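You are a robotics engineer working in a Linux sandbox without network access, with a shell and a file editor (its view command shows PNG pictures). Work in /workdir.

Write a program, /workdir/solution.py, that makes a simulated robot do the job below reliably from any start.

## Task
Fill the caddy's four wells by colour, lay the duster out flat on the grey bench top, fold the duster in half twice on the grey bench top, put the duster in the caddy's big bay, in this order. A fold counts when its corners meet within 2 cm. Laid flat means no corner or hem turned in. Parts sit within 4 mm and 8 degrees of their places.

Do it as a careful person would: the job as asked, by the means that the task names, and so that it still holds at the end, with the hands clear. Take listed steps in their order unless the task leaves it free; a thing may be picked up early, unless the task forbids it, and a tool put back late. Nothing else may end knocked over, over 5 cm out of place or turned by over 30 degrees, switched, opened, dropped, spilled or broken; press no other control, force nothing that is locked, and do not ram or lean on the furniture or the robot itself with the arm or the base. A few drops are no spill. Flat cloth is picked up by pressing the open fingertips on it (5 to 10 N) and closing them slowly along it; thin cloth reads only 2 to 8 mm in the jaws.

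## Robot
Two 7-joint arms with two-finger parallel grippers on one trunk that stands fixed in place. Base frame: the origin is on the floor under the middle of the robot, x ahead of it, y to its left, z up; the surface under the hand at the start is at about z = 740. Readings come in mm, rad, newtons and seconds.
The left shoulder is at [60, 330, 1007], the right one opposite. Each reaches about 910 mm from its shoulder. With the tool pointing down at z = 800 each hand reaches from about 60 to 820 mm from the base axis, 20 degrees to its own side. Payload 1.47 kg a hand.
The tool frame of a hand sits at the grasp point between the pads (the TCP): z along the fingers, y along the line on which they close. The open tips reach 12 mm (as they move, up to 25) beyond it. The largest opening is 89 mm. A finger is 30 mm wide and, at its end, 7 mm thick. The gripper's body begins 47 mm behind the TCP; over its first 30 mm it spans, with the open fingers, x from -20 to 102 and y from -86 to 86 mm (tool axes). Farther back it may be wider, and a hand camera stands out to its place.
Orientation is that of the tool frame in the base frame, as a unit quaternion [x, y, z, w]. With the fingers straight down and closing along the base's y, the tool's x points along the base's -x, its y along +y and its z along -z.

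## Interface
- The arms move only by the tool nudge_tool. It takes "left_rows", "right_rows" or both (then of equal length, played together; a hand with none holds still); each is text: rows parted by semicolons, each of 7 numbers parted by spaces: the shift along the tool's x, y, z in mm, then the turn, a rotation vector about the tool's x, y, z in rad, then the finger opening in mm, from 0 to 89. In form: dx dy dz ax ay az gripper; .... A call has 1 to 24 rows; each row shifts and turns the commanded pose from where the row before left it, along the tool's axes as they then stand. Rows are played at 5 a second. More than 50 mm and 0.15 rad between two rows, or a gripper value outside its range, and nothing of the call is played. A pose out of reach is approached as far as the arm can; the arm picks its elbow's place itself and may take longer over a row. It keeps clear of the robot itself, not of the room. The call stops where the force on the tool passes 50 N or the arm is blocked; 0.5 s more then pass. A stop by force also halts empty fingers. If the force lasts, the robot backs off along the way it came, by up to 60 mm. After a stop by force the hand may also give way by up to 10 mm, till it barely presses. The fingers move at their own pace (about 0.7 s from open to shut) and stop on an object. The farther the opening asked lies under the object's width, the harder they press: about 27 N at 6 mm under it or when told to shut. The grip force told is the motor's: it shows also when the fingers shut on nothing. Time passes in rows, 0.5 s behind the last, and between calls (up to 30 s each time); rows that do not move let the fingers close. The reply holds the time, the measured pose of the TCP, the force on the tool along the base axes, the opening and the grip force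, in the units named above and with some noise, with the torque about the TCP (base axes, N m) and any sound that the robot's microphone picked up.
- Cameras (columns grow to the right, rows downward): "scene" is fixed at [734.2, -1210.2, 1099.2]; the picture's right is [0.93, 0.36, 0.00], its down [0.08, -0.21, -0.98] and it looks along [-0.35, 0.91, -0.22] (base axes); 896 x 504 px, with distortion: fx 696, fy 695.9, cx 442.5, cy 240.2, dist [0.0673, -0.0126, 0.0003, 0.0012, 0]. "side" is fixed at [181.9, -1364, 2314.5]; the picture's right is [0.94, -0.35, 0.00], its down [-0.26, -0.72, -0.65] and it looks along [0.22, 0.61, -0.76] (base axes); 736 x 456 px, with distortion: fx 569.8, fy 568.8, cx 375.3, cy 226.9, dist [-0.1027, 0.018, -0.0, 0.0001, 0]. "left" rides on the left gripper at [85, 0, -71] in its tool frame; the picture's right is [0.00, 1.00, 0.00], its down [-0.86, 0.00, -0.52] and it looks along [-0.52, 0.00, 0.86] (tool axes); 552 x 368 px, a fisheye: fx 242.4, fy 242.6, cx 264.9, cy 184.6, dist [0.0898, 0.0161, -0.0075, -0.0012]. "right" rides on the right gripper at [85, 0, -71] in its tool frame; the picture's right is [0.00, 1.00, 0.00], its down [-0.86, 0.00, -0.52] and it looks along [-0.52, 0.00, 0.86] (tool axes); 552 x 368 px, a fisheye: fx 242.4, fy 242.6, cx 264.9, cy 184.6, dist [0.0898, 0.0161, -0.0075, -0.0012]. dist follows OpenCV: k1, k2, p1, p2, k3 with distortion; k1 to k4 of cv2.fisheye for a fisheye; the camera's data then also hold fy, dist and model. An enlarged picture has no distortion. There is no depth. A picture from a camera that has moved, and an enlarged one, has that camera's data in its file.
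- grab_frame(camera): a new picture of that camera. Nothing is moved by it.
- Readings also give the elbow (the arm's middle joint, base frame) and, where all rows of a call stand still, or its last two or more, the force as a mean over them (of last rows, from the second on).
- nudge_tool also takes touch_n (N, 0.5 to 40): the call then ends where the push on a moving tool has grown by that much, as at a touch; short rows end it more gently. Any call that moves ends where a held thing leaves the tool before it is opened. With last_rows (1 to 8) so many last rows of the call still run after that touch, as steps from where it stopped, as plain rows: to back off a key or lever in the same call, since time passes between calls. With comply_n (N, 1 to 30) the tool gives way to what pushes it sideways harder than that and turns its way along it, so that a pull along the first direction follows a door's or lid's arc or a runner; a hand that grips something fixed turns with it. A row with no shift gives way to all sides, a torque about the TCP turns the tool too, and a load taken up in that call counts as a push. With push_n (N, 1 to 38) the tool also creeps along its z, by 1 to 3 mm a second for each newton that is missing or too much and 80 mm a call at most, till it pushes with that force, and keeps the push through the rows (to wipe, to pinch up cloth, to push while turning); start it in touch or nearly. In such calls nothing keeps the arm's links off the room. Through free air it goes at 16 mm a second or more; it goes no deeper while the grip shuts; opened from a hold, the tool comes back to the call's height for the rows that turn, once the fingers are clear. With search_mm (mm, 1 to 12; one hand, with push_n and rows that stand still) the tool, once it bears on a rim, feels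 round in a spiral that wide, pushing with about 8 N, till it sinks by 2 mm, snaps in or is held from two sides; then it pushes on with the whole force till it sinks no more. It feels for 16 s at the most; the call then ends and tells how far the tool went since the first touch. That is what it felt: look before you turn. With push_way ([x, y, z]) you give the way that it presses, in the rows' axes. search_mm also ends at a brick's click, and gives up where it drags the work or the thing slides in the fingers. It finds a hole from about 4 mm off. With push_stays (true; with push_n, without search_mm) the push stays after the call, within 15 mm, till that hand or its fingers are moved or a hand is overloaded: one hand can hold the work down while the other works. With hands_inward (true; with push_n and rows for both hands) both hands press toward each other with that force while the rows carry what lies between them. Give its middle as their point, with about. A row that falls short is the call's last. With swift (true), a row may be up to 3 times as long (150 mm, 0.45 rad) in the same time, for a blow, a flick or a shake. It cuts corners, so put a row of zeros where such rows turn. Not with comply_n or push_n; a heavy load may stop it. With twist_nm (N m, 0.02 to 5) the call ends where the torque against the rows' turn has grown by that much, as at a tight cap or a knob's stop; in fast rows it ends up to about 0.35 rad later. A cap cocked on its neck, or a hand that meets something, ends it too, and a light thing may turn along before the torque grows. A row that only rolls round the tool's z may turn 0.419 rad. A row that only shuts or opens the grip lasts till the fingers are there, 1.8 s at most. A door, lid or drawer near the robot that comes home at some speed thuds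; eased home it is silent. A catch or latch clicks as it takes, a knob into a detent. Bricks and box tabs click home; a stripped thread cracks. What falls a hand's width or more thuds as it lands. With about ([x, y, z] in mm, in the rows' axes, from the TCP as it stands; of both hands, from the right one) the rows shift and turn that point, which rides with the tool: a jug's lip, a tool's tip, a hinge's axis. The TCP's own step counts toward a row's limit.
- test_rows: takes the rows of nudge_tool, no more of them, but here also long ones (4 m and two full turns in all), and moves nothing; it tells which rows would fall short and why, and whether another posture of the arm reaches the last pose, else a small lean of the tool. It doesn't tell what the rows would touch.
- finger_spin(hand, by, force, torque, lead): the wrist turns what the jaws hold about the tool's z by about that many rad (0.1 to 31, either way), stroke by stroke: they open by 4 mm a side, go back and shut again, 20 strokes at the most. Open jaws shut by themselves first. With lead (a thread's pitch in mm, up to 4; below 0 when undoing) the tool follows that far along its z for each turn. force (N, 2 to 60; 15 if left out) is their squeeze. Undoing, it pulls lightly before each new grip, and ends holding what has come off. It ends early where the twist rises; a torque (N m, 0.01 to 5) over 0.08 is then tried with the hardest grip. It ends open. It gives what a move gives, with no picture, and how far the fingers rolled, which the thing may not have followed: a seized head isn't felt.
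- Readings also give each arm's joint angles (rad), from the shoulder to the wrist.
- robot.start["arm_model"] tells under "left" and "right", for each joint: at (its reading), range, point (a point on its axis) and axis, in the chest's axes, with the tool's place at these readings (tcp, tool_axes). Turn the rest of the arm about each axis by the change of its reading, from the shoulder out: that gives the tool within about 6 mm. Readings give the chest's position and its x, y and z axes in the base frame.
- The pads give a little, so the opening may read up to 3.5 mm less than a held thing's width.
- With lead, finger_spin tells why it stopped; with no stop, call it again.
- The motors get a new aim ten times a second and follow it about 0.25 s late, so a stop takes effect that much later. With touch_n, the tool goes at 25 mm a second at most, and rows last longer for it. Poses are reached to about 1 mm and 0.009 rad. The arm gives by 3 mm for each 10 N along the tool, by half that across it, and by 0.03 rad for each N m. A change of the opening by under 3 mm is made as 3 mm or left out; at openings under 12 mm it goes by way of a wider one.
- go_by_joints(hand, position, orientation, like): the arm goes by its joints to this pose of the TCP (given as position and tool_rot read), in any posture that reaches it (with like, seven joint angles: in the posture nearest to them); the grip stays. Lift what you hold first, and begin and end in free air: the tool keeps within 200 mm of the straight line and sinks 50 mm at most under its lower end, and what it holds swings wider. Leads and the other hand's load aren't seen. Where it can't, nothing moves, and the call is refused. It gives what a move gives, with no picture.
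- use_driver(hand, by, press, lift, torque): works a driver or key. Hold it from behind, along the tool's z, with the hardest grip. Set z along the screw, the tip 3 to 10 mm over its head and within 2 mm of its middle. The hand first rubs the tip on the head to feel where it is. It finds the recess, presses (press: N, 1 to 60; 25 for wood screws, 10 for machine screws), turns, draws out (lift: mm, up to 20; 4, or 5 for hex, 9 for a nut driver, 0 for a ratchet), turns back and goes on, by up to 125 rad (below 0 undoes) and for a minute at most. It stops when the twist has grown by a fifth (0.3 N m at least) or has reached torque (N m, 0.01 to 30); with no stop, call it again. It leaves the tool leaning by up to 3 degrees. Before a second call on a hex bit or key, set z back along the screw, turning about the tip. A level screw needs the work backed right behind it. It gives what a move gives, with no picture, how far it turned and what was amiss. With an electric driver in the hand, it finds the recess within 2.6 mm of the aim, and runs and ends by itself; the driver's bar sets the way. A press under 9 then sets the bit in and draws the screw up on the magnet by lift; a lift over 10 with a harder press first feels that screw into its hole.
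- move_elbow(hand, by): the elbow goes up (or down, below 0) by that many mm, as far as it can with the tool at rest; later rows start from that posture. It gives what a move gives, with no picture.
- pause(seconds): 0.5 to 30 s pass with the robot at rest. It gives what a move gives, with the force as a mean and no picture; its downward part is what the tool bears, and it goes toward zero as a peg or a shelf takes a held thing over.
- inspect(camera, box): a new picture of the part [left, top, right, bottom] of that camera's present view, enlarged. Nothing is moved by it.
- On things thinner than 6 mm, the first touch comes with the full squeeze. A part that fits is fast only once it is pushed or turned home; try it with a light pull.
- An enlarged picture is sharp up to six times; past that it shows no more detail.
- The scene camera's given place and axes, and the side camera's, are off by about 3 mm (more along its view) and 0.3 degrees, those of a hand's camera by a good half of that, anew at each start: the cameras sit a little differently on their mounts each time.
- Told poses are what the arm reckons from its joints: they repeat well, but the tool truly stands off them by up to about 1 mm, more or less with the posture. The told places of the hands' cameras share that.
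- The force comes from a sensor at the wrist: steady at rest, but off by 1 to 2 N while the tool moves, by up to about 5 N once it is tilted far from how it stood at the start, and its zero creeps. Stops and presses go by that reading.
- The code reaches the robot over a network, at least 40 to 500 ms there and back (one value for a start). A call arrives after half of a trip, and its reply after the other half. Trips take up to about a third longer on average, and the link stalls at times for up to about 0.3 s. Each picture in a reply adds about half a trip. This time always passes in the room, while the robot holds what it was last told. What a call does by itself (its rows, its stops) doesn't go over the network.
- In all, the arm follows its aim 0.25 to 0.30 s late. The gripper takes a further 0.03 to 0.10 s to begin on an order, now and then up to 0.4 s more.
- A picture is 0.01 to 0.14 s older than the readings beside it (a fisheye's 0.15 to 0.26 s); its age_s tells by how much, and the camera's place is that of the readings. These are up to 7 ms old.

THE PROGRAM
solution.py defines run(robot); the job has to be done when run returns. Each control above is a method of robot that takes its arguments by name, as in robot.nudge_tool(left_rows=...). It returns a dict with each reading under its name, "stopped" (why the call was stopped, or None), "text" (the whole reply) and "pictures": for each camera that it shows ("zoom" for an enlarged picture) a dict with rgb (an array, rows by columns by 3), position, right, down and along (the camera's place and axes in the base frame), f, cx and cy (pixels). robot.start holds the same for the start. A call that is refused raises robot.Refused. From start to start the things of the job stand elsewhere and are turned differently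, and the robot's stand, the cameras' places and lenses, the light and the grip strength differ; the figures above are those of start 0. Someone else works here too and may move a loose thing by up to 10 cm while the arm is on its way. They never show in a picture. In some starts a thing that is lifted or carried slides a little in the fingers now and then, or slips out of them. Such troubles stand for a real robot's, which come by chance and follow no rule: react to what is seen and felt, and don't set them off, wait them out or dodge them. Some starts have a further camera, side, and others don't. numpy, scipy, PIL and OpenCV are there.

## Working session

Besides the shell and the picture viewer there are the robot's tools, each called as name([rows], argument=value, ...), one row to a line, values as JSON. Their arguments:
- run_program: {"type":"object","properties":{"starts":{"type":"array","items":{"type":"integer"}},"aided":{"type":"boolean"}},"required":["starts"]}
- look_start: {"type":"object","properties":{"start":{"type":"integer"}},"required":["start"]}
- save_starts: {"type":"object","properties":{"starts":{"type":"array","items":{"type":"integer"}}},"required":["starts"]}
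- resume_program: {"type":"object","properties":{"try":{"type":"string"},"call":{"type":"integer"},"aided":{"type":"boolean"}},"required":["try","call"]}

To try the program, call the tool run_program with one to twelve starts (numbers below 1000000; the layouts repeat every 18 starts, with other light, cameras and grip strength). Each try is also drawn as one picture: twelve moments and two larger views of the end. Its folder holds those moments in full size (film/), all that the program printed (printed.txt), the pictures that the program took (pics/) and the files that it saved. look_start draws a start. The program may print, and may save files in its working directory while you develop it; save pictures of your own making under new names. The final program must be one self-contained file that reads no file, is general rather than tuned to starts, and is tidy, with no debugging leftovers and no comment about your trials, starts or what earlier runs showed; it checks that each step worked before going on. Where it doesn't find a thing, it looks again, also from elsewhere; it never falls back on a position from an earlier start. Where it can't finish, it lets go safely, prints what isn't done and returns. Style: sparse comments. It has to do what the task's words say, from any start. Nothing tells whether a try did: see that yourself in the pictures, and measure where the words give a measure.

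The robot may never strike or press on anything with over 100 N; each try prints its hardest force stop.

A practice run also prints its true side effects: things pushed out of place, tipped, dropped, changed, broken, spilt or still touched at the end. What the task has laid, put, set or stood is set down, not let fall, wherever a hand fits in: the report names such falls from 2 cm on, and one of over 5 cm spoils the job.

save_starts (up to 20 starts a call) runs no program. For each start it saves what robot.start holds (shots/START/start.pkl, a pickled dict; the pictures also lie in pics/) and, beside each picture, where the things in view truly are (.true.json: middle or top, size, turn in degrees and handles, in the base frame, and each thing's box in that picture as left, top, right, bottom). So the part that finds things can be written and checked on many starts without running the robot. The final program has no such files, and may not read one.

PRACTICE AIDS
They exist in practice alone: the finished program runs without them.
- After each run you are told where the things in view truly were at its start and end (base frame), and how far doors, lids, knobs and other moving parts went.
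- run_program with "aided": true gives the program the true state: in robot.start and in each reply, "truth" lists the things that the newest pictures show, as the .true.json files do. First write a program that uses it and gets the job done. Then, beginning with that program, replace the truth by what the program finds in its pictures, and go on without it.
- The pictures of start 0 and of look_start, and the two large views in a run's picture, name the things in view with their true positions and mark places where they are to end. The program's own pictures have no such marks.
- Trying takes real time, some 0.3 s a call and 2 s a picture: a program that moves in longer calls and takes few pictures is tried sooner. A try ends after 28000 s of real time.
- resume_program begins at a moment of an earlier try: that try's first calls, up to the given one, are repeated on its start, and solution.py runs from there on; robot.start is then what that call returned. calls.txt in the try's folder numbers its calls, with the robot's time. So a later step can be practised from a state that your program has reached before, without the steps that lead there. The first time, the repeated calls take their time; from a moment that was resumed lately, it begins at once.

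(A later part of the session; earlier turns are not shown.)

```bash
cd /workdir/dev; cat c_wells.py
```

```text
# ---------------------------------------------------------------- the bench

class Bench:
    """What is known of the bench: its front edge and the caddy."""

    def __init__(self, rig):
        self.rig = rig
        self.wells = {}
        self.ahead = self.bay = self.front = self.caddy_side = None

    def survey(self, xy, h='right'):
        """A wide picture straight down."""
        R = tool(0, 31)
        self.rig.move({h: (self.rig.within_reach(h, at(xy, 340), R), R)}, step=48)
        return self.rig.picture(h)

    def find_caddy(self, guesses):
        """Looks at each likely place from above, till the row of rings shows."""
        rig = self.rig
        for guess in guesses:
            R = tool(0, 31)
            rig.move({'right': (rig.within_reach('right', rig.over('right', guess + (45, 0), 260, R), R), R)})
            pic = rig.close_up('right', disc(guess + (40, 0), 160, CADDY_TOP))
            rings = {c: find_ring(pic, c, guess, 160) for c in THINGS}
            rings = {c: xy for c, (xy, share) in rings.items() if share > 0.5}
            if self.set_wells(rings, guess):
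                return True
        return False

    def set_wells(self, rings, middle):
        known = self.wells
        if len(rings) < len(THINGS):
            shared = [c for c in rings if c in known]
            if len(shared) < 2:
                return False
            a, b = shared[0], shared[-1]
            M = turn(UP, heading(rings[b] - rings[a]) - heading(known[b] - known[a]))[:2, :2]
            rings = {c: rings.get(c, rings[a] + M @ (known[c] - known[a])) for c in known}
        ends = max(itertools.combinations(rings.values(), 2), key=lambda e: norm(e[0] - e[1]))
        ahead, centre = perp(unit(ends[1] - ends[0])), (ends[0] + ends[1]) / 2
        if abs(norm(ends[1] - ends[0]) - 140) > 25 or max(abs((xy - centre) @ ahead) for xy in rings.values()) > 4:
            return False
        self.ahead = ahead * np.sign((centre - middle) @ ahead)
        self.wells = rings
        self.bay = centre - 130 * self.ahead + 3 * unit(rings['red'] - rings['blue'])
        self.caddy_side = self.bay[1] + 100 * abs(self.ahead[0]) + max(162 * self.ahead[1], -98 * self.ahead[1])
        return True

    def shift(self, by):
        self.wells = {c: xy + by for c, xy in self.wells.items()}
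        self.bay, self.caddy_side = self.bay + by, self.caddy_side + by[1]

    def locate(self):
        for y in (-250, -450, -50, 150):
            if self.find_caddy(caddy_candidates(self.survey(vec(490, y)))):
                return
        raise GiveUp('the caddy was not found')

    def locate_front(self):
        for y in (200, 320, 80):
            self.front = find_front_edge(self.survey(vec(self.bay[0] - 130, self.bay[1] + y)), self.bay + (0, y))
            if self.front is not None:
                return
        raise GiveUp("the bench's edge was not found")

    def from_caddy(self, xy):
        """Distance to the caddy's outer wall, below zero inside it."""
        d = np.asarray(xy) - (self.bay + 32 * self.ahead)
        return np.maximum(abs(d @ self.ahead) - 130, abs(d @ perp(self.ahead)) - 100)

    def in_bay(self, xy):
        """Distance to the big bay's walls, below zero outside it."""
        d = np.asarray(xy) - self.bay
        return 96 - np.maximum(abs(d @ self.ahead), abs(d @ perp(self.ahead)))

    def level(self, xy):
        return CADDY_FLOOR * (self.from_caddy(xy) < 0)

    def from_walls(self, points):
        beside = np.maximum(self.from_caddy(points[:, :2]), self.in_bay(points[:, :2]))
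        return np.maximum(beside, points[:, 2] - BENCH - CADDY_TOP).min()

    def seated(self, colour):
        return Thing(colour, at(self.wells[colour], CADDY_FLOOR))

    def room(self, points):
        """How far these points of a hand stay from the caddy and from what stands in its wells."""
        return min(self.from_walls(points), *(self.seated(c).gap(points) for c in self.wells))

    def holds(self, xy):
        return self.front - 15 < xy[0] < self.front + 560 and -290 < xy[1] - self.bay[1] < 900

    def free_spots(self):
        """Places on the bare bench, near the right arm, with room for a thing and a hand."""
        middle = vec(self.front + 150, self.caddy_side + 130)
        pic = self.survey(middle)
        plan = Plan(middle, (170, 330), 5.0, 0)
        taken = ndimage.binary_opening(~bare_bench(pic, plan) & (plan.take(pic, finger_mask(pic)) < 0.1))
        room = np.minimum(ndimage.distance_transform_edt(~taken) * plan.cell, plan.xy[..., 0] - self.front)
        cost = np.linalg.norm(plan.xy - self.rig.chain['right'].shoulder[:2], axis=2) - 5 * np.minimum(room, 110)
        cost, xy = cost[::6, ::6].ravel(), plan.xy[::6, ::6].reshape(-1, 2)
        return xy[np.argsort(cost)[:8]]


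# ---------------------------------------------------------------- filling the wells

def gripper_points(opening):
    w = opening / 2
    half = [(x, y, z) for x in range(-15, 16, 5) for y, z in ((w, 24), (w + 7, 24), (w + 13, 11), (w, 0), (w + 13, -5))]
    half += [(x, y, z) for x in (-12, 12) for y, z in ((w + 20, -20), (w + 36, -38), (w + 52, -52))]
    half += [(x, y, -47) for x in (-20, 0, 20) for y in (0, 18, 36, 55)]
    half += [(x, y, z) for x in (-38, 38) for y in (0, 25, 50) for z in (-80, -115, -150, -190)]
    half += [(-62, 17, -80), (-62, 17, -125), (100, 15, -75), (85, 15, -55)]
    return np.vstack([half, np.array(half) * (1, -1, 1)]).astype(float)


TRIES = 6


class Wells:
    HOVER = 168

    def __init__(self, rig, bench):
        self.rig, self.bench = rig, bench
        self.things, self.seated = {}, set()

    def sight(self, pic):
        for colour in set(THINGS) - self.seated:
            thing, score = recognise(pic, colour, self.bench)
            log('sight', colour, thing and thing.xy, thing and thing.axis, score)
            if score > 0.45 and (colour not in self.things or norm(thing.xy - self.things[colour].xy) > 12):
                self.things[colour] = thing

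    def search(self, colour, near):
        bay = self.bench.bay
        for xy in [near - (20, 0)] + [bay + d for d in ((-60, -60), (-120, 260), (-150, -150), (60, 100), (-40, 420), (80, 300))]:
            h = 'right' if xy[1] < 130 else 'left'
            self.make_way(h)
            self.sight(self.bench.survey(xy, h))
            if colour in self.things:
                return True
        return False

    def make_way(self, h):
        other = HANDS[h == 'left']
        p, R, _ = self.rig.parked(other)
        if norm(self.rig.pose(other)[0] - p) > 30:
            self.rig.move({other: (p, R)}, step=48)

    def clearance(self, colour, points):
        return np.min([t.gap(points) for c, t in self.things.items() if c != colour] + [self.bench.from_walls(points) + 3])

    def can_take(self, h, p, R):
        """The cost of a pose for an arm, or None if it is out of easy reach."""
        chain = self.rig.chain[h]
        twist = abs(wrap(yaw_of(R) - heading(p - chain.shoulder)))
        spare = min(chain.spare(p, R), chain.spare(p + 110 * UP, R))
        return 0.04 * twist + 0.1 * max(0, spare - 370) if spare > 15 and twist < 135 else None

    def grasps(self, h, thing):
        """Tool poses that hold a thing across its axis and keep clear of the rest: (cost, gap, place, axes), best first."""
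        chain, poses = self.rig.chain[h], []
        if abs(thing.axis[2]) > 0.8:
            p = thing.foot + thing.grip * UP if thing.upright else thing.middle + (thing.height / 2 - 12) * UP
            for lean, off in itertools.product(range(8, 49, 4), range(-100, 101, 10)):
                poses.append((0.15 * abs(lean - 24), p, tool(heading(p - chain.shoulder) + off, lean), 22))
        else:
            closing = unit(np.cross(thing.axis, UP))
            under = np.cross(thing.axis, closing)
            tips = np.array([(x, y * thing.radius, 24) for y in (-1, 1) for x in (-15, 15)])
            for pitch, roll, flip, along, bite in itertools.product(
                    (-40, -20, 0, 20, 40, 50, 60), (0, -12, 12), (1, -1), (0, -0.15, 0.2), (thing.radius - 3, 4)):
                R = np.column_stack([flip * thing.axis, flip * closing, under])
                R = turn(thing.axis, roll) @ turn(closing, -pitch) @ R
                p = thing.middle + along * thing.height * thing.axis - R[:, 2] * 10
                p = p + under * (bite - ((p + tips @ R.T - thing.middle) @ under).reshape(2, 2).max(1).min())
                poses += [(0.3 * abs(roll) + 10 * abs(along) - 0.4 * bite + 0.03 * abs(pitch) + abs(aside), p + aside * closing, R, 13)
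                          for aside in (0, -4, 4)]
        options = []
        for cost, p, R, wider in poses:
            strain = self.can_take(h, p, R)
            if strain is not None:
                points = p + gripper_points(thing.width + wider) @ R.T
                gap = self.clearance(thing.colour, points)
                if (points[:, 2] - self.bench.level(points[:, :2])).min() > BENCH + 0.5:
                    options.append((cost + strain + 2 * max(0, 14 - gap) + 0.3 * max(0, 25 - gap), gap, p, R))
        return sorted(options, key=lambda v: v[0])

    def direct_grasp(self, thing):
        """A grasp of a standing thing with which the right hand also reaches its well."""
        chain, bench = self.rig.chain['right'], self.bench
        for _, gap, p, R in self.grasps('right', thing) if thing.upright else []:
            at_well = at(bench.wells[thing.colour], thing.grip + 50), turn(UP, heading(bench.ahead) - yaw_of(R)) @ R
            if chain.spare(*at_well) > 15 and chain.solve(p, R) is not None:
                return gap, p, R
        return None

    def inspect(self, h, thing, R):
        """Measures a thing's pose from close by, with the hand over it."""
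        rig = self.rig
        self.make_way(h)
        rig.move({h: (rig.within_reach(h, at(thing.xy, self.HOVER), R), R, 89)})
        pics = [rig.close_up(h, disc(thing.xy, 75, 0, thing.height))]
        seen, score = recognise(pics[0], thing.colour, self.bench, thing)
        if score > 0.5 and not (seen.upright and score > 0.8):
            rig.move({h: (rig.within_reach(h, rig.pose(h)[0] - 75 * R[:, 0] * (1, 1, 0) + 40 * R[:, 1], R),)})
            pics.append(rig.close_up(h, disc(seen.xy, 75, 0, thing.height)))
            across = unit(np.cross(seen.axis, vec(0.3, 0.1, 1)))
            seen, score = seen.fitted(pics, np.eye(3), [across, np.cross(across, seen.axis)], steps=(7.0, 4.0, 1.5))
            if seen.upright:
                seen, score = Thing(seen.colour, at(seen.xy, self.bench.level(seen.xy))).fitted(pics)
        log('inspect', seen and seen.middle, seen and seen.axis, score, len(pics), truth=thing.name)
        if score < 0.62:
            return None
        self.things[thing.colour] = seen
        return seen

    def in_hand(self, h, thing):
        return abs(self.rig.width(h) - thing.width + 1) < 5.5

    def release(self, h, thing):
        rig = self.rig
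        rig.set_fingers(**{h: thing.width + 7})
        p, _ = rig.pose(h)
        rig.move({h: [(at(p, max(thing.points()[:, 2]) - BENCH + 40),), (at(p, self.HOVER + 7),)]}, step=20, rest=0)

    def still_there(self, h, thing):
        """Checks a thing between the open fingers, unless another stands in the camera's way."""
        sight = np.linspace(self.rig.camera(h)['position'], thing.foot, 20)
        if any(t.gap(sight) < thing.radius for c, t in self.things.items() if c != thing.colour):
            return True
        seen, score = thing.fitted([self.rig.close_up(h, thing.points() + disc(vec(0, 0), 18, -BENCH)[:, None])])
        log('between fingers', seen.xy - thing.xy, score)
        return score > 0.4 and norm(seen.xy - thing.xy) < (7 if thing.upright else 14)

    def take(self, h, thing, p, R):
        """Grips a thing. Returns its pose in the tool's axes, or None."""
        rig, top = self.rig, thing.points()[:, 2].max() - BENCH
        rig.move({h: [(at(p, self.HOVER), R, thing.width + (22 if thing.upright else 13)), (at(p, top + 42),)]}, rest=0)
        if not rig.move({h: (p, R)}, step=5, touch_n=5):
            rig.trim(h, p, R, within=1.2)
            if self.still_there(h, thing):
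                rig.set_fingers(**{h: thing.width - 8})
                log('gripped', rig.width(h), rig.now[h + '_grip_force'], rig.force(h))
                if self.in_hand(h, thing):
                    p, R = rig.pose(h)
                    held = thing.moved(R.T, p, np.zeros(3))
                    return held.moved(np.eye(3), held.middle * (0, 1, 0), np.zeros(3))
                rig.set_fingers(**{h: thing.width + 13})
        log('not taken', rig.now['stopped'])
        rig.move({h: (at(p, self.HOVER), R)})
        return None

    def carried(self, h, held):
        p, R = self.rig.pose(h)
        return held.moved(R, np.zeros(3), p)

    def carry(self, h, held, p, R):
        """Takes a held thing to a pose of the tool, as low as what is in the way allows. Tells if it is still held."""
        rig = self.rig
        q, Q = rig.pose(h)
        outward = [heading(v - rig.chain[h].shoulder) for v in (q, p)]
        spin = wrap(yaw_of(R), outward[1]) - wrap(yaw_of(Q), outward[0])
        tilt = rotvec(turn(UP, -spin) @ R @ Q.T)
        shares = np.linspace(0, 1, 13)
        axes = [turn(UP, spin * s) @ cv2.Rodrigues(tilt * s)[0] @ Q for s in shares]
        body = np.vstack([gripper_points(held.width), held.points()[::2]])
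        swept = [body @ A.T for A in axes]
        low = [BENCH - points[:, 2].min() for points in swept]
        aside, routes = np.r_[perp(unit((p - q)[:2])), 0], []
        for height, bend in itertools.product((42, 72, 105, 140), (0, 50, -50, 100, -100)):
            path = [vec(*(q + s * (p - q) + bend * math.sin(math.pi * s) * aside)[:2], z + height) for s, z in zip(shares, low)]
            gap = min(self.clearance(held.colour, c + points) for c, points in zip(path, swept))
            unsafe = any(c[0] < min(self.bench.front + 40, q[0]) or rig.chain[h].spare(c, A) < 5 for c, A in zip(path, axes))
            routes.append((height + 0.25 * abs(bend) + 25 * max(0, 13 - gap) + 200 * unsafe, path))
        path = min(routes, key=lambda v: v[0])[1]
        stride = 1 if norm(p - q) > 200 or abs(spin) + 57 * norm(tilt) > 50 else 2
        why = rig.move({h: list(zip(path, axes))[::stride] + [(p, R)]}, step=42)
        log('carried', path[0][2] - low[0], why and why[:70], rig.width(h), rig.now[h + '_elbow'])
        return not why and self.in_hand(h, held)

    def lower(self, h, held, level):
        """Lowers a held thing till it touches. Returns the height of its lowest point."""
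        def height():
            return self.carried(h, held).points()[:, 2].min() - BENCH
        p, _ = self.rig.pose(h)
        if height() > level + 45:
            self.rig.move({h: (p + (level + 35 - height()) * UP,)}, rest=0)
        self.rig.move({h: (self.rig.pose(h)[0] + (level - 4 - height()) * UP,)}, step=3, touch_n=3.5, rest=0)
        return height()

    def regauge(self, held, pic):
        """The held thing's pose in the tool's axes, as the camera sees it over the big bay."""
        p, R = self.rig.pose('right')
        thing = self.carried('right', held)
        seen, score = thing.fitted([pic], np.array([R[:, 1], thing.axis]), steps=(5.0, 1.5))
        slide = seen.foot[2] - thing.foot[2]
        thing = Thing(held.colour, thing.foot + slide * (score > 0.6 and slide < -5) * UP)
        xy, clear = find_foot(pic, thing, self.bench.ahead)
        log('in hand', score, slide, clear, xy - thing.foot[:2], 'told', thing.middle, truth=thing.name)
        return Thing(held.colour, np.r_[xy, thing.foot[2]]).moved(R.T, p, np.zeros(3)) if clear > 0.13 else held

    def insert(self, held, R):
        """Lines the foot up with the ring from just above it and lets it in. Tells if it went down."""
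        rig, bench, h = self.rig, self.bench, 'right'
        well = bench.wells[held.colour]
        over = at(well, CADDY_TOP + 5) - R @ held.foot
        if rig.move({h: [(over + 8 * UP, R), (over,)]}, step=25):
            return False
        pic = rig.close_up(h, disc(well, held.ring + 14, CADDY_TOP))
        ring, clear = find_arc(pic, pic['masks'][held.colour], at(well, CADDY_TOP), held.ring + 1.1, bench.ahead, 4.5)
        log('hover', ring - well, clear, ring - self.carried(h, held).foot[:2])
        well = ring if clear > 0.45 else well
        for along, across in ((0, 0), (1.2, 0), (-1.2, 0), (0, 1.2), (0, -1.2)):
            aim = at(well + along * bench.ahead + across * perp(bench.ahead), CADDY_TOP + 3)
            for k in range(4):
                miss = aim - self.carried(h, held).foot
                if norm(miss[:2]) < 0.25 and miss[2] < 1.5:
                    break
                rig.move({h: (rig.pose(h)[0] + miss, R)})
            blocked = rig.move({h: (rig.pose(h)[0] - 12 * UP,)}, step=1.3, touch_n=3, rest=0)
            height = self.carried(h, held).foot[2] - BENCH if blocked else self.lower(h, held, CADDY_FLOOR)
            log('lowered', height, rig.force(h), k, miss)
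            if height < CADDY_FLOOR + 10 or not self.in_hand(h, held):
                return True
            rig.move({h: (rig.pose(h)[0] + (CADDY_TOP + 3 - height) * UP,)}, step=8)
        return False

    def put(self, held):
        """Seats a thing that the right hand holds upright. If it does not go in, it is stood in the big bay."""
        rig, h, bench, colour = self.rig, 'right', self.bench, held.colour
        for _ in range(3):
            R = onto(rig.pose(h)[1] @ held.axis, UP) @ rig.pose(h)[1]
            R = turn(UP, heading(bench.ahead) - yaw_of(R)) @ R
            near = bench.wells[colour] - 78 * bench.ahead
            if not self.carry(h, held, at(near, 44) - R @ held.foot, R):
                return False
            pic = rig.close_up(h, np.vstack([disc(bench.wells[colour], 40, CADDY_TOP), disc(near, 36, 30, 44 + held.height)]))
            well, share = find_ring(pic, colour, bench.wells[colour], 30)
            log('well', well, share, None if well is None else well - bench.wells[colour])
            if share > 0.5:
                break
            self.find_caddy_again()
        else:
            self.set_down(h, held)
            return False
        bench.shift(well - bench.wells[colour])
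        self.things.update({c: bench.seated(c) for c in self.seated})
        held = self.regauge(held, pic)
        if self.insert(held, R):
            self.release(h, bench.seated(colour))
            return self.is_seated(colour, rig.close_up(h, disc(well, 50, 0, held.height)))
        if self.in_hand(h, held) and self.carry(h, held, at(bench.bay, 44) - R @ held.foot, R):
            self.set_down(h, held)
        return False

    def find_caddy_again(self):
        self.rig.move({'right': (at(self.rig.pose('right')[0], 250),)})
        self.bench.locate()
        self.things.update({c: self.bench.seated(c) for c in self.seated})

    def set_down(self, h, held):
        self.lower(h, held, self.bench.level(self.carried(h, held).xy))
        thing = self.things[held.colour] = self.carried(h, held)
        self.release(h, thing)

    def is_seated(self, colour, pic):
        meant = self.bench.seated(colour)
        seen, score = meant.fitted([pic])
        log('seated?', seen.xy - meant.xy, score, truth=meant.name)
        return score > 0.5 and norm(seen.xy - meant.xy) < 8

    def placings(self, h, thing, p, R, axis, spots):
        """Ways to set a gripped thing down with its axis at this slope: (cost, place, axes of the tool), best first.
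        One that has to stay lying gets its foot turned away from the robot, so that the next grip can stand it up."""
        M0, options = onto(thing.axis, axis), []
        if (M0 @ thing.axis) @ axis < 0.99 or (M0 @ R)[2, 2] > -0.6:
            return []
        for (rank, xy), spin in itertools.product(enumerate(spots), range(-180, 180, 20)):
            M = turn(UP, spin) @ M0
            middle = at(xy, 12 + (thing.height / 2 if axis[2] else thing.radius))
            q, Q = middle + M @ (p - thing.middle), M @ R
            strain = self.can_take(h, q, Q)
            if strain is not None:
                points = q + gripper_points(thing.width + 10) @ Q.T
                facing = 0 if axis[2] else abs(wrap(heading(-M @ thing.axis) - heading(q - self.rig.chain[h].shoulder)))
                if self.clearance(thing.colour, points) > 15 and points[:, 2].min() > BENCH + 12 and facing < 50:
                    options.append((strain + 0.5 * rank + 0.1 * facing + 0.02 * abs(spin), q, Q))
        return sorted(options, key=lambda v: v[0])

    def plan_shift(self, thing, spots):
        """A hand, a grasp and a placing that leave a thing in the open: standing if one move can do that."""
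        grasps = sorted(((cost, h, p, R) for h in HANDS for cost, gap, p, R in self.grasps(h, thing) if gap > 3.5),
                        key=lambda v: v[0])
        for stand in (True, False):
            tried = 0
            for _, h, p, R in grasps:
                level, chain = unit(np.cross(R[:, 1], UP)), self.rig.chain[h]
                axes = [a for a in ([UP] if stand else [level, -level]) if (onto(thing.axis, a) @ R)[2, 2] < -0.6]
                tried += bool(axes)
                if tried > 25:
                    break
                for _, q, Q in (v for axis in axes for v in self.placings(h, thing, p, R, axis, spots)[:2]):
                    if chain.solve(p, R) is not None and chain.solve(q, Q) is not None:
                        log('shift plan', h, stand, p, yaw_of(R), R[2, 2], q, yaw_of(Q), Q[2, 2])
                        return h, (p, R), (q, Q)
        return None

    def roll(self, h, thing):
        """Rolls a lying thing that the fingers cannot get round toward more room, with the closed fingertips."""
        rig = self.rig
        aside = unit(np.cross(thing.axis, UP))
        aside = max(aside, -aside, key=lambda d: self.clearance(thing.colour, thing.points() + 25 * d).clip(max=20)
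                    - 0.1 * norm(thing.middle + 25 * d - rig.chain[h].shoulder))
        top = thing.middle[2] + thing.radius - BENCH
        yaw = wrap(heading(aside) + 90, heading(thing.middle - rig.chain[h].shoulder), 180)
        for offset in range(-4, 9, 2):
            p, R = rig.fingertips(h, thing.xy + offset * aside[:2], top, yaw)
            if self.bench.from_walls(p + gripper_points(0) @ R.T) > 1.5:
                break
        rig.move({h: [(at(p, self.HOVER), R, 0), (p + 14 * UP,)]})
        rig.move({h: (p - 6 * UP,)}, step=3, touch_n=3, rest=0)
        p, _ = rig.pose(h)
        log('roll', offset, p, rig.force(h))
        rig.move({h: [(p + 36 * aside,), (p + 36 * aside + 12 * UP,)]}, step=3, rest=0)
        rig.move({h: (at(p, self.HOVER),)})

    def nearer_hand(self, thing):
        return 'right' if norm(thing.xy - self.rig.chain['right'].shoulder[:2]) < 770 or thing.xy[1] < 0 else 'left'

    def shift(self, colour):
        """Moves a thing that has fallen over, stands too far off or is in the way into the open."""
        rig, thing = self.rig, self.things[colour]
        self.make_way('right')
        if self.bench.from_caddy(thing.xy) < 80:
            self.find_caddy_again()
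        spots = self.bench.free_spots()
        h = self.nearer_hand(thing)
        for _ in range(2):
            thing = self.inspect(h, thing, tool(heading(thing.middle - rig.chain[h].shoulder), 24))
            plan = thing and self.plan_shift(thing, spots)
            if not plan or plan[0] == h:
                break
            h = plan[0]
        if thing and not plan and not thing.upright:
            self.roll(h, thing)
        elif plan:
            h, grasp, placing = plan
            self.make_way(h)
            held = self.take(h, thing, *grasp)
            if held and self.carry(h, held, *placing):
                self.set_down(h, held)
                rig.move({h: (at(rig.pose(h)[0], 260), tool(0, 24))})
                rig.straighten(h)
                return True
        return False

    def step(self, colour):
        """Brings a thing into its well, or at least nearer to that. Tells whether all is where it is thought to be."""
        thing = self.things[colour]
        grasp = self.direct_grasp(thing)
        if grasp:
            thing = self.inspect('right', thing, grasp[2])
            if thing is None:
                return False
            grasp = self.direct_grasp(thing)
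        if not grasp:
            return self.shift(colour)
        log('grasp', grasp[0], yaw_of(grasp[2]))
        loose = [t for c, t in self.things.items() if c != colour and c not in self.seated and norm(t.xy - thing.xy) < 85]
        if grasp[0] < 3 and loose:
            return self.shift(min(loose, key=lambda t: norm(t.xy - thing.xy)).colour)
        held = self.take('right', thing, *grasp[1:])
        if held and self.put(held):
            self.seated.add(colour)
            self.things[colour] = self.bench.seated(colour)
        return colour in self.seated

    def fill(self):
        """Returns the things that are not in their wells."""
        rig, lost = self.rig, set()
        near = self.bench.bay + (-130, 150)
        for colour in THINGS:
            for _ in range(TRIES):
                for missing in [c for c in THINGS if c not in self.things and c not in lost]:
                    if missing not in self.things and not self.search(missing, near):
                        lost.add(missing)
                if colour in self.seated | lost:
                    break
                if not self.step(colour):
                    h = min(HANDS, key=lambda h: rig.pose(h)[0][2])
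                    near = rig.pose(h)[0][:2]
                    rig.move({h: (at(near, 220),)})
                    del self.things[colour]
        return [THINGS[c]['name'] for c in THINGS if c not in self.seated]
```

```bash
cd /workdir/dev; cat d_outline.py e_cloth.py
```

```text
# ---------------------------------------------------------------- the duster's outline

DUSTER = 300.0


def fit_line(points):
    middle = points.mean(0)
    d = np.linalg.svd(points - middle, full_matrices=False)[2][0]
    return middle, d * np.sign(d @ (points[-1] - points[0]))


def cross(a, b):
    return a[..., 0] * b[..., 1] - a[..., 1] * b[..., 0]


class Tip:
    """A convex corner of an outline, with the straight runs that leave it."""

    def __init__(self, rim, i):
        self.index, self.xy = i, rim[i]
        sides = [rim[(i + s * np.arange(len(rim) // 2)) % len(rim)] for s in (-1, 1)]
        lines = [fit_line(side[4:24]) for side in sides]
        self.back, self.forth = lines[0][1], lines[1][1]
        self.angle = math.degrees(math.acos(np.clip(self.back @ self.forth, -1, 1)))
        self.inward = unit(self.back + self.forth)
        self.rough = max(abs(cross(d, side[4:24] - m)).max() for side, (m, d) in zip(sides, lines))
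        meet = lines[0][0] + self.back * cross(lines[1][0] - lines[0][0], self.forth) / (cross(self.back, self.forth) + 1e-9)
        self.blunt = norm(meet - self.xy)
        self.square = math.exp(-((self.angle - 88) / 19) ** 2 - (self.blunt / 14) ** 2 - (self.rough / 6) ** 2)
        self.runs = []
        for side, (m, d) in zip(sides, lines):
            astray = abs(cross(d, side[10:] - m)) > 3 + 0.05 * np.arange(len(side) - 10) * 2
            self.runs.append((2.0 * (10 + np.argmax(astray)) - 8, d))


class Site:
    """A point of the rim that a hand might take, with the ways in which the rim runs on from it."""

    def __init__(self, outline, i, tip=None):
        self.xy, self.clean, self.square = outline.rim[i], outline.clean[i], tip.square if tip else 0.0
        self.back, self.forth = (tip.back, tip.forth) if tip else (-outline.forth[i], outline.forth[i])
        self.inward, self.sharp = outline.inward[i], bool(tip) and tip.angle < 75
        self.aside = min([norm(self.xy - t.xy) for t in outline.tips if t.angle < 112], default=110)
        shade = [outline.halo[(i + s * np.arange(10, 60)) % len(outline.rim)].mean() for s in (-1, 1)]
        self.fold = perp(self.inward) * np.sign(shade[0] - shade[1]) if tip and abs(shade[0] - shade[1]) > 0.03 else None


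class Outline:
    """The duster's rim as seen from above, counter-clockwise with a point every 2 mm."""

    def __init__(self, plan, mask):
        contour = max(cv2.findContours(mask.astype(np.uint8), cv2.RETR_EXTERNAL, cv2.CHAIN_APPROX_NONE)[0], key=len)
        rim = ndimage.gaussian_filter1d(plan.xy[contour[:, 0, 1], contour[:, 0, 0]], 1.2, axis=0, mode='wrap')
        if cross(rim, np.roll(rim, -1, 0)).sum() < 0:
            rim = rim[::-1]
        rim = np.vstack([rim, rim[:1]])
        run = np.r_[0, np.cumsum(np.linalg.norm(np.diff(rim, axis=0), axis=1))]
        self.rim = rim = np.stack([np.interp(np.arange(0, run[-1], 2.0), run, c) for c in rim.T], 1)
        self.plan, self.mask = plan, ndimage.binary_fill_holes(mask)
        self.share = self.mask.sum() * plan.cell ** 2 / DUSTER ** 2
        self.middle = plan.xy[self.mask].mean(0)
        a, b = rim - np.roll(rim, 10, 0), np.roll(rim, -10, 0) - rim
        bend = np.arctan2(cross(a, b), (a * b).sum(1))
        peaks = (bend > 0.5) & (bend == ndimage.maximum_filter1d(bend, 21, mode='wrap'))
        self.tips = [Tip(rim, i) for i in np.flatnonzero(peaks)]
        self.forth = np.array([unit(d) for d in np.roll(rim, -7, 0) - np.roll(rim, 7, 0)])
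        self.inward = self.forth[:, ::-1] * (-1, 1)

    def judge(self, red, bare):
        """Rates the rim: a single flat layer darkens the bench beside it hardly at all and has no edges behind it."""
        def blur(image, where, mm):
            weight = cv2.GaussianBlur(where.astype(np.float32), (0, 0), mm / self.plan.cell)
            return cv2.GaussianBlur(image * where, (0, 0), mm / self.plan.cell) / (weight + 1e-6)
        away = ndimage.distance_transform_edt(~self.mask) * self.plan.cell
        lit = self.plan.read(blur(red, bare & (away > 20) & (away < 45), 14), self.rim - 22 * self.inward)
        beside = np.mean([self.plan.read(red, self.rim - d * self.inward) for d in (4, 5, 6, 7)], 0)
        self.halo = ndimage.uniform_filter1d(np.clip(1 - beside / (lit + 1e-6), 0, 0.3) + (lit < 20), 9, mode='wrap')
        shade = blur(np.log(red + 8), ndimage.binary_erosion(self.mask, iterations=2), 1.6)
        steep = np.hypot(*np.gradient(shade, self.plan.cell)) > 0.011
        self.creases = steep & ndimage.binary_erosion(self.mask, iterations=4)
        self.ruffled = blur(self.creases.astype(np.float32), self.mask, 11)
        behind = self.plan.read(self.ruffled, self.rim + 16 * self.inward)
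        self.clean = ndimage.uniform_filter1d(np.exp(-(self.halo / 0.105) ** 2), 19, mode='wrap') * np.exp(-behind / 0.3)

    def sites(self):
        plain = [i for i in range(0, len(self.rim), 7) if all(norm(self.rim[i] - t.xy) > 30 for t in self.tips)]
        return [Site(self, t.index, t) for t in self.tips] + [Site(self, i) for i in plain]

    def covers(self, xy):
        return self.plan.read(self.mask, np.atleast_2d(xy)) > 0.5

    def box(self):
        """The corners of the smallest rectangle round the rim."""
        return cv2.boxPoints(cv2.minAreaRect(self.rim.astype(np.float32))).astype(float)

    def size(self):
        box = self.box()
        return sorted((norm(box[1] - box[0]), norm(box[2] - box[1])))

    def sides(self):
        """The middles of the four sides of a roughly rectangular rim, counter-clockwise."""
        n = len(self.rim)
        ends = sorted(np.linalg.norm(self.rim - c, axis=1).argmin() for c in self.box())
        return [self.rim[(a + np.arange((b - a) % n + 1)) % n] for a, b in zip(ends, ends[1:] + ends[:1])]

    def lines(self):
        return [fit_line(side[len(side) // 8:-len(side) // 8]) for side in self.sides()]

    def rectangle(self):
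        """The lengths of the four straightened sides, and how far the rim falls short of their corners."""
        if min(map(len, self.sides())) < 16:
            return [0.0] * 4, [DUSTER] * 4
        lines = self.lines()
        corners = [m + d * cross(n - m, e) / (cross(d, e) + 1e-9) for (m, d), (n, e) in zip(lines, lines[1:] + lines[:1])]
        return ([norm(a - b) for a, b in zip(corners, corners[1:] + corners[:1])],
                [np.linalg.norm(self.rim - c, axis=1).min() for c in corners])


def find_duster(pic, near, half=360):
    """The duster's outline in a picture from above, and whether all of it shows."""
    plan = Plan(near, half, 1.5, 1.0)
    seen = ndimage.binary_opening(plan.take(pic, pic['masks']['orange']) > 0.5)
    patches = blobs(ndimage.binary_closing(seen, iterations=2), 1500)
    if not patches:
        return None, False
    sat = plan.take(pic, pic['hsv'][1])
    mask = max(patches, key=lambda b: np.maximum(sat[b[0]] - 0.55, 0).sum())[0]
    open_view = plan.take(pic, ~finger_mask(pic)) > 0.5
    open_view[[0, -1]] = open_view[:, [0, -1]] = False
    outline = Outline(plan, mask)
    outline.judge(plan.take(pic, pic['rgb'][..., 0]), plan.take(pic, pic['masks']['pale']) > 0.9)
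    return outline, np.count_nonzero(ndimage.binary_dilation(mask, iterations=3) & ~open_view) < 12


# ---------------------------------------------------------------- holding the duster

PINCH, MOVES = 36, 8
NEARBY = np.array(sorted(itertools.product(range(-54, 55, 2), repeat=2), key=norm), float)


class Hold:
    """Where and how a hand pinches. sweep is how far the hand moves while its fingers close."""

    def __init__(self, hand, xy, yaw, lean, opening, cost):
        self.hand, self.xy, self.yaw, self.lean, self.opening, self.cost = hand, xy, yaw, lean, opening, cost
        self.sweep, self.spin = vec(0, 0), 0.0


class Hands:
    """Pinching, carrying and laying cloth with one hand or both."""

    def __init__(self, rig, bench):
        self.rig, self.bench = rig, bench
        self.holds = []

    def options(self, h, spot, closing, opening, slack=0, spin=0.0):
        """Holds that close along about this direction. spot gives the place for a direction; spin is a turn to come."""
        chain, found = self.rig.chain[h], []
        for off in range(-slack, slack + 1, 15):
            xy = spot(way(heading(closing) + off))
            if xy is None:
                continue
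            outward = heading(xy - chain.shoulder[:2])
            for flip in (90, -90):
                yaw = wrap(heading(closing) + off + flip, outward)
                twist = max(abs(yaw - outward), abs(yaw + spin - outward))
                for lean in range(0, 37 * (twist < 140), 3):
                    R = tool(yaw, lean, yaw + 180 * (abs(yaw - outward) > 90))
                    p = at(xy, 14 * abs(R[2, 0])) - R @ FINGERTIP
                    if chain.spare(p, R) > 18 and self.bench.room(p + gripper_points(opening) @ R.T) > 6:
                        cost = 0.015 * lean + 0.012 * abs(off) + 0.002 * max(0, twist - 90)
                        found.append(Hold(h, xy, yaw, lean * (1 if abs(yaw - outward) <= 90 else -1), opening, cost))
                        break
        return found

    def choose(self, *options):
        """The cheapest choice of one hold per hand that the arms can take together."""
        choices = [holds for holds in itertools.product(*options)
                   if len(holds) == 1 or norm(holds[0].xy + holds[0].sweep - holds[1].xy - holds[1].sweep) > 145]
        for holds in sorted(choices, key=lambda holds: sum(k.cost for k in holds))[:12]:
            bones = [self.rig.chain[k.hand].bones(*self.rig.fingertips(k.hand, k.xy, 0, k.yaw, k.lean)) for k in holds]
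            if all(b is not None for b in bones) and (
                    len(bones) == 1 or np.linalg.norm(bones[0][:, None] - bones[1], axis=2).min() > 155):
                return list(holds)
        return []

    def touch_down(self, holds):
        rig = self.rig
        low = {k.hand: self.rig.fingertips(k.hand, k.xy, 0, k.yaw, k.lean) for k in holds}
        high = {k.hand: 150 + 60 * (self.bench.from_caddy(k.xy) < 120) for k in holds}
        if rig.move({k.hand: [(*self.rig.fingertips(k.hand, k.xy, high[k.hand], k.yaw, k.lean), k.opening),
                              (low[k.hand][0] + 20 * UP, low[k.hand][1])] for k in holds}, step=45):
            return False
        for k in holds:
            rig.move({k.hand: (low[k.hand][0] - 12 * UP,)}, step=4, touch_n=3, rest=0)
            log('touch', k.hand, k.xy, k.yaw, k.lean, rig.pose(k.hand)[0][2] - low[k.hand][0][2])
        return True

    def close(self, holds, force=7):
        rig = self.rig
        shares = np.r_[0, 0, np.linspace(0, 1, int(holds[0].opening / 4.2) + 1)[1:], 1, 1]
        paths = {}
        for k in holds:
            p, R = rig.pose(k.hand)
            paths[k.hand] = [(p + np.r_[k.sweep, 0] * s, R, k.opening * (1 - s)) for s in shares]
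            k.xy = k.xy + k.sweep
        rig.nudge(paths, push_n=force)
        self.holds += holds
        log('pinched', [rig.width(k.hand) for k in holds])
        return self.all_held()

    def pinch(self, holds):
        return self.touch_down(holds) and self.close(holds)

    def has(self, hold):
        return 0.55 < self.rig.width(hold.hand) < 25

    def all_held(self):
        return all(map(self.has, self.holds))

    def middle(self):
        return np.mean([k.xy for k in self.holds], 0)

    def carry(self, *stations, step=30.0, rest=1):
        """Takes the holds as one piece through stations of (middle, height[, turn, lean, toward])."""
        legs = {k.hand: [] for k in self.holds}
        for xy, height, *more in stations:
            spin, lean = (more[0], more[1:]) if more else (0, [])
            M, middle = turn(UP, spin)[:2, :2], self.middle()
            for k in self.holds:
                k.xy, k.yaw, k.sweep = xy + M @ (k.xy - middle), k.yaw + spin, M @ k.sweep
                legs[k.hand].append(self.rig.fingertips(k.hand, k.xy, height, k.yaw, *lean))
        why = self.rig.move(legs, step=step, rest=rest)
        if why or not self.all_held():
            log('carry failed', why and why[:60], [self.rig.width(k.hand) for k in self.holds])
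        elif height > 100:
            self.rig.raise_elbows()
        return not why and self.all_held()

    def tauten(self, most):
        """Draws the left hand away from the right till the cloth between them pulls."""
        rig = self.rig
        left, right = sorted(self.holds, key=lambda k: k.hand)
        apart, (p, _) = unit(left.xy - right.xy), rig.pose('left')
        if most > 4:
            why = rig.move({'left': (p + most * np.r_[apart, 0],)}, step=3.5, touch_n=3, rest=0)
            left.xy = left.xy + ((rig.pose('left')[0] - p)[:2] @ apart - 5 * bool(why)) * apart
            log('taut', norm(rig.pose('left')[0] - p), norm(left.xy - right.xy), bool(why), rig.width('left'), rig.width('right'))
        return self.all_held()

    def let_go(self, iron=False):
        """Opens the fingers. With iron they press on the cloth meanwhile, which spreads the pleat out again."""
        rig, paths = self.rig, {}
        if iron:
            opening = self.holds[0].opening
            shares = np.r_[0, 0, 0, np.linspace(13 / opening, 1.1, int(opening / 6)), 1.1]
            for k in self.holds:
                p, R = rig.pose(k.hand)
                paths[k.hand] = [(p - np.r_[k.sweep, 0] * s, R, k.opening * s) for s in shares]
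            rig.nudge(paths, push_n=4)
        else:
            rig.set_fingers(**{k.hand: 20 for k in self.holds})
        self.back_off([k.hand for k in self.holds])
        self.holds = []

    def back_off(self, hands):
        legs = {}
        for h in hands:
            p, R = self.rig.pose(h)
            tips = p + R @ FINGERTIP
            legs[h] = [(p - 30 * R[:, 2],), self.rig.fingertips(h, tips[:2], max(160, tips[2] - BENCH), heading(R[:, 0]))]
        self.rig.move(legs, rest=0)

    def set_down(self, near):
        """After a failed move: lays down what is still held, and frees the hands."""
        rig = self.rig
        for k in self.holds:
            p, R = rig.pose(k.hand)
            k.xy, k.yaw = (p + R @ FINGERTIP)[:2], heading(R[:, 0])
        height = min(rig.pose(k.hand)[0][2] for k in self.holds) - BENCH - FINGERTIP[2]
        if height > 45:
            self.carry((self.middle(), max(height, 420)), (near, 420), (near + (0, 90), 30))
        self.let_go()


# ---------------------------------------------------------------- laying out and folding

class Duster:
    def __init__(self, rig, bench):
        self.rig, self.bench, self.hands = rig, bench, Hands(rig, bench)
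        self.place = vec(max(bench.front + DUSTER / 2 + 22, 570), max(bench.caddy_side + DUSTER / 2 + 75, 0))
        self.near = self.place
        self.outline, self.missed = None, []

    def view(self, h, near, others):
        rig = self.rig
        R = tool(0, 18)
        p = rig.over(h, near - (50, 0), 370, R)
        while rig.chain[h].spare(p, R) < 20:
            p[:2] += 10 * unit(rig.chain[h].shoulder[:2] - p[:2])
        rig.move({h: (p, R, 89), **others}, step=48, rest=2)
        rig.straighten(h, *others)
        return find_duster(rig.close_up(h, disc(near, 270, 0)), near)

    def look(self):
        """Finds the whole duster from above."""
        elsewhere = [self.place + d for d in ((0, 300), (0, -300), (100, 0))]
        for _ in range(6):
            h = 'left' if self.near[1] > -80 else 'right'
            other = HANDS[h == 'left']
            self.outline, whole = self.view(h, self.near, {other: self.rig.parked(other)})
            if self.outline is not None:
                self.near = self.outline.middle
                if whole:
                    return self.outline
            elif elsewhere:
                self.near = elsewhere.pop(0)
        raise GiveUp('the duster was not found')

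    def spot_by(self, site):
        """Gives, for a closing direction, the place nearest to a site with both fingers on the cloth.
        Where other layers may lie close behind a flat hem, only half of each finger is on it."""
        o = self.outline
        places = site.xy + NEARBY
        places = places[places[:, 0] > self.bench.front + 20]
        across = (0, 12) if site.clean > 0.45 and o.share < 0.7 else (-11, 11)

        def spot(closing):
            inward = perp(closing) * math.copysign(1, perp(closing) @ site.inward)
            feet = [a * (PINCH / 2 + 6) * closing + b * inward for a in (-1, 1) for b in across]
            good = np.all([o.covers(places + f) for f in feet], 0)
            return places[good.argmax()] if good.any() else None
        return spot

    def pair_holds(self, a, b, hem):
        """The cheapest way to take two sites so that the hands can then turn to face the robot."""
        along, plans = unit(b.xy - a.xy), []
        spots = self.spot_by(a), self.spot_by(b)
        for order in (HANDS, HANDS[::-1]):
            spin = wrap(90 - heading(-along * SIDE[order[0]]))
            if abs(spin) > 112:
                continue
            options = [self.hands.options(h, spot, along, PINCH, 90, spin) for h, spot in zip(order, spots)]
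            for holds, inward in zip(options, (along, -along)):
                for k in holds:
                    k.sweep = 16 * (way(k.yaw + 90) @ inward) * way(k.yaw + 90)
            holds = self.hands.choose(*options)
            if holds:
                misses_edge = hem and order == HANDS
                plans.append((sum(k.cost for k in holds) + 0.002 * abs(spin) + 1.6 * misses_edge, holds))
        return min(plans, key=lambda v: v[0], default=(0, None))

    def best_pair(self):
        """Two single-layer places far apart, best the two ends of one hem: (worth, holds, way to the body)."""
        pairs = []
        for a, b in itertools.permutations([s for s in self.outline.sites() if s.clean > 0.25], 2):
            length, along = norm(b.xy - a.xy), unit(b.xy - a.xy)
            if length < 170:
                continue
            if length < DUSTER + 12 and min(a.forth @ along, -b.back @ along) > 0.955:
                worth, body = 0.8 + 0.005 * (length - 200) + 0.4 * (a.square + b.square), perp(along)
            elif along[1] > 0:
                worth, body = 0.6 * min(1, length / 250) * np.clip((a.aside + b.aside) / 110, 0.2, 1), None
            else:
                continue
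            pairs.append((worth * math.sqrt(a.clean * b.clean) * min(a.clean, b.clean) ** 0.5, a, b, body))
        best, tried = (0.0, None, None), []
        for worth, a, b, body in sorted(pairs, key=lambda v: -v[0]):
            if worth < best[0] or len(tried) > 9:
                break
            if all(norm(a.xy - p) + norm(b.xy - q) > 35 for p, q in tried):
                tried.append((a.xy, b.xy))
                cost, holds = self.pair_holds(a, b, body is not None)
                worth *= (1 - 0.15 * cost) * self.untried(a) * self.untried(b)
                if holds and worth > best[0]:
                    best = worth, holds, body
        return best

    def untried(self, site):
        return 0.5 ** sum(norm(site.xy - xy) < 45 for xy in self.missed)

    def pinch(self, holds):
        if self.hands.pinch(holds):
            return True
        self.missed += [k.xy for k in holds if not self.hands.has(k)]
        return False

    def lay_pair(self, body=None):
        """Lifts both holds, pulls the cloth taut and trails it out flat. body is the way to it from a held hem."""
        hands = self.hands
        left, right = sorted(hands.holds, key=lambda k: k.hand)
        here, spin = hands.middle(), wrap(90 - heading(left.xy - right.xy))
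        hem = body is not None
        back = vec(np.sign((turn(UP, spin)[:2, :2] @ body)[0]) if hem else -1, 0)
        height, drift = (305, body) if hem else (345, unit(self.near - here))
        end = self.place - (DUSTER / 2 - 12) * back
        if not hands.carry((here + 25 * drift, 90), (here + 70 * drift, height), (self.place, height, spin)):
            return False
        if not hands.tauten(30 if hem else 380 - norm(left.xy - right.xy)):
            return False
        end[1] = max(end[1], self.bench.caddy_side + 85 + norm(left.xy - right.xy) / 2)
        if back[0] < 0:
            edge = vec(self.bench.front, end[1])
            run = [(edge - (35, 0), height), (edge - (35, 0), height - 110), (edge + (90, 0), 90)]
        else:
            run = [(end + 370 * back, height), (end + 360 * back, 258), (end + 260 * back, 225)]
        if not hands.carry(run[0], step=40, rest=2) or not hands.carry(*run[1:], (end + 60 * back, 28), (end, 3), step=24):
            return False
        hands.let_go(iron=True)
        self.near, self.missed = vec(self.place[0], end[1]), []
        return True

    def best_tip(self):
        """A hold, by the left hand if it can, at the place that stands out most freely, and the turn to give it.
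        A fold that leaves the place is turned to land first, so that its halves can fall apart."""
        o, options = self.outline, []
        rated = [((0.3 + 0.6 * s.clean + 0.4 * s.square + 0.3 * s.sharp + 0.006 * norm(s.xy - o.middle)) * self.untried(s), s)
                 for s in o.sites()]
        for (worth, site), h in itertools.product(sorted(rated, key=lambda v: -v[0])[:8], HANDS):
            holds = self.hands.options(h, self.spot_by(site), site.forth, PINCH, 90)
            for k in holds:
                spin = np.clip(k.yaw, -30, 30) - k.yaw if site.fold is None else wrap(90 - heading(site.fold), -25 - k.yaw)
                k.cost += 0.02 * norm(k.xy - site.xy) + 0.004 * abs(spin) + 0.03 * max(0, abs(k.yaw + spin + 25) - 90)
                k.spin = np.clip(k.yaw + spin, -135, 85) - k.yaw
            options += [(worth - 0.2 * k.cost - 2 * (h == 'right'), k, site) for k in self.hands.choose(holds)]
        if not options:
            raise GiveUp('the duster is out of reach')
        _, hold, site = max(options, key=lambda v: v[0])
        show(self.outline, [hold], 'unfurl' + ('' if site.fold is None else ' k%.0f' % hold.spin))
        return hold

    def second_hold(self, first):
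        """A single-layer place for the right hand, off the diagonal that runs to the trailing corner."""
        sites = self.outline.sites()
        tail = max(sites, key=lambda s: norm(s.xy - first.xy))
        length = norm(tail.xy - first.xy)
        slant = 0.7 * max(0, 350 - length)
        rated = [(s.clean * np.clip((norm(s.xy - tail.xy) + slant) / 120, 0.15, 1.25), s)
                 for s in sites if norm(s.xy - first.xy) > 190]
        options = []
        for worth, site in sorted(rated, key=lambda v: -v[0])[:8]:
            holds = self.hands.options('right', self.spot_by(site), site.forth, PINCH, 90)
            options += [(worth * (1 - 0.15 * k.cost), k) for k in self.hands.choose(holds, [first])[:1]]
        worth, hold = max(options, key=lambda v: v[0], default=(0, None))
        show(self.outline, [hold] if hold else [], '2nd %.2f L%.0f' % (worth, length))
        return hold if worth > 0.35 and length > 265 else None

    def unfurl(self):
        """Lets the duster hang from one hand and trails it out to the left; then the other hand joins in."""
        hands, hold = self.hands, self.best_tip()
        start = vec(self.place[0] - 40, max(self.bench.caddy_side, -150))
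        if not self.pinch([hold]):
            return False
        drift = unit(self.near - hold.xy)
        if not hands.carry((hold.xy + 40 * drift, 200), (hold.xy + 60 * drift, 430), (start + (0, 30), 430, hold.spin), rest=3):
            return False
        if hold.hand == 'right' or not hands.carry((start + (0, 100), 345), (start + (0, 400), 55), (start + (0, 470), 14)):
            return False
        hold.lean, hold.cost = 0, 0
        self.near, self.missed = start + (0, 290), []
        self.outline, _ = self.view('right', start + (0, 200), {})
        second = self.outline and self.second_hold(hold)
        return bool(second) and self.pinch([second]) and self.lay_pair()

    def is_flat(self):
        o = self.outline
        lengths, gaps = o.rectangle()
        creased = o.creases.sum() * o.plan.cell ** 2
        if o.share > 0.8:
            log('flat?', o.share, np.round(lengths), np.round(gaps), creased, truth='duster')
        return o.share > 0.92 and min(lengths) > DUSTER - 17 and max(gaps) < 10.5 and creased < 800

    def lay_flat(self):
        best, stalls = 0.0, 0
        for _ in range(MOVES):
            o = self.look()
            if self.is_flat():
                show(o, [], 'FLAT')
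                return True
            stalls = stalls + 1 if o.share < min(best + 0.04, 0.8) else 0
            best = max(best, o.share)
            worth, holds, body = self.best_pair()
            if worth > 0.31 + 0.3 * stalls and stalls < 3:
                show(o, holds, '%s %.2f' % ('pair' if body is None else 'hem', worth))
                done = self.pinch(holds) and self.lay_pair(body)
            else:
                best, stalls = 0.0, 0
                done = self.unfurl()
            if not done and self.hands.holds:
                self.hands.set_down(self.place)
        show(self.look(), [], 'end')
        return False

    def crease(self, across):
        """The line that halves the duster: its middle, its direction, and its length."""
        lines = self.outline.lines()
        i = max(range(4), key=lambda i: perp(lines[i][1]) @ across)
        (a, da), (b, db), (c, dc), (d, dd) = lines[i:] + lines[:i]
        along = unit(da - dc)
        ends = [m + e * cross(along, (a + c) / 2 - m) / cross(along, e) for m, e in ((d, dd), (b, db))]
        return (ends[0] + ends[1]) / 2, along, norm(ends[1] - ends[0])

    def fold(self, holds, toward, end):
        """Lifts the duster by its crease, so that the halves hang together, and lays both down the same way."""
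        hands = self.hands
        if not holds or not hands.touch_down(holds) or not hands.close(holds):
            return False
        middle = hands.middle()
        spin = wrap(heading(toward) - holds[0].yaw - 90, 0, 180)
        if not hands.carry((middle, 160), (end - 190 * toward, 160, spin), step=22, rest=2):
            return False
        lean = 0, 35, heading(-toward)
        if not hands.carry((end - 150 * toward, 115), (end - 40 * toward, 25, *lean), (end, 4, *lean), step=15):
            return False
        hands.let_go()
        self.near = end - 65 * toward
        return True

    def fold_first(self):
        middle, along, length = self.crease(vec(1, 0))
        along = along * np.sign(along[1])
        holds = self.hands.choose(*[
            self.hands.options(h, lambda _: middle + SIDE[h] * (length / 2 - 20) * along, perp(along), 36) for h in HANDS])
        return self.fold(holds, vec(-1, 0), self.place - (90, 0))

    def fold_second(self):
        middle, along, _ = self.crease(vec(0, 1))
        holds = self.hands.choose(self.hands.options('left', lambda _: middle, perp(along), 44))
        return self.fold(holds, vec(0, 1), vec(middle[0], self.place[1] + 20))

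    def stow(self):
        hands, bay, ahead = self.hands, self.bench.bay, self.bench.ahead
        middle, along, _ = self.crease(vec(0, 1))
        body = perp(along) * -np.sign(perp(along)[1])
        spin = wrap(heading(ahead) - heading(body))
        holds = hands.choose(hands.options('right', lambda _: middle - 33 * body, body, 68, 0, spin))
        if not holds or not hands.touch_down(holds) or not hands.close(holds, force=9):
            return False
        if not hands.carry((middle, 80), (middle + 10 * body, 240), (bay + 40 * ahead, 240, spin),
                           (bay + 60 * ahead, 125), step=35, rest=2):
            return False
        if not hands.carry((bay + 45 * ahead, 85), (bay - 5 * ahead, 28), (bay - 33 * ahead, 12), step=12):
            return False
        hands.let_go(iron=True)
        self.near = bay
        return True
```

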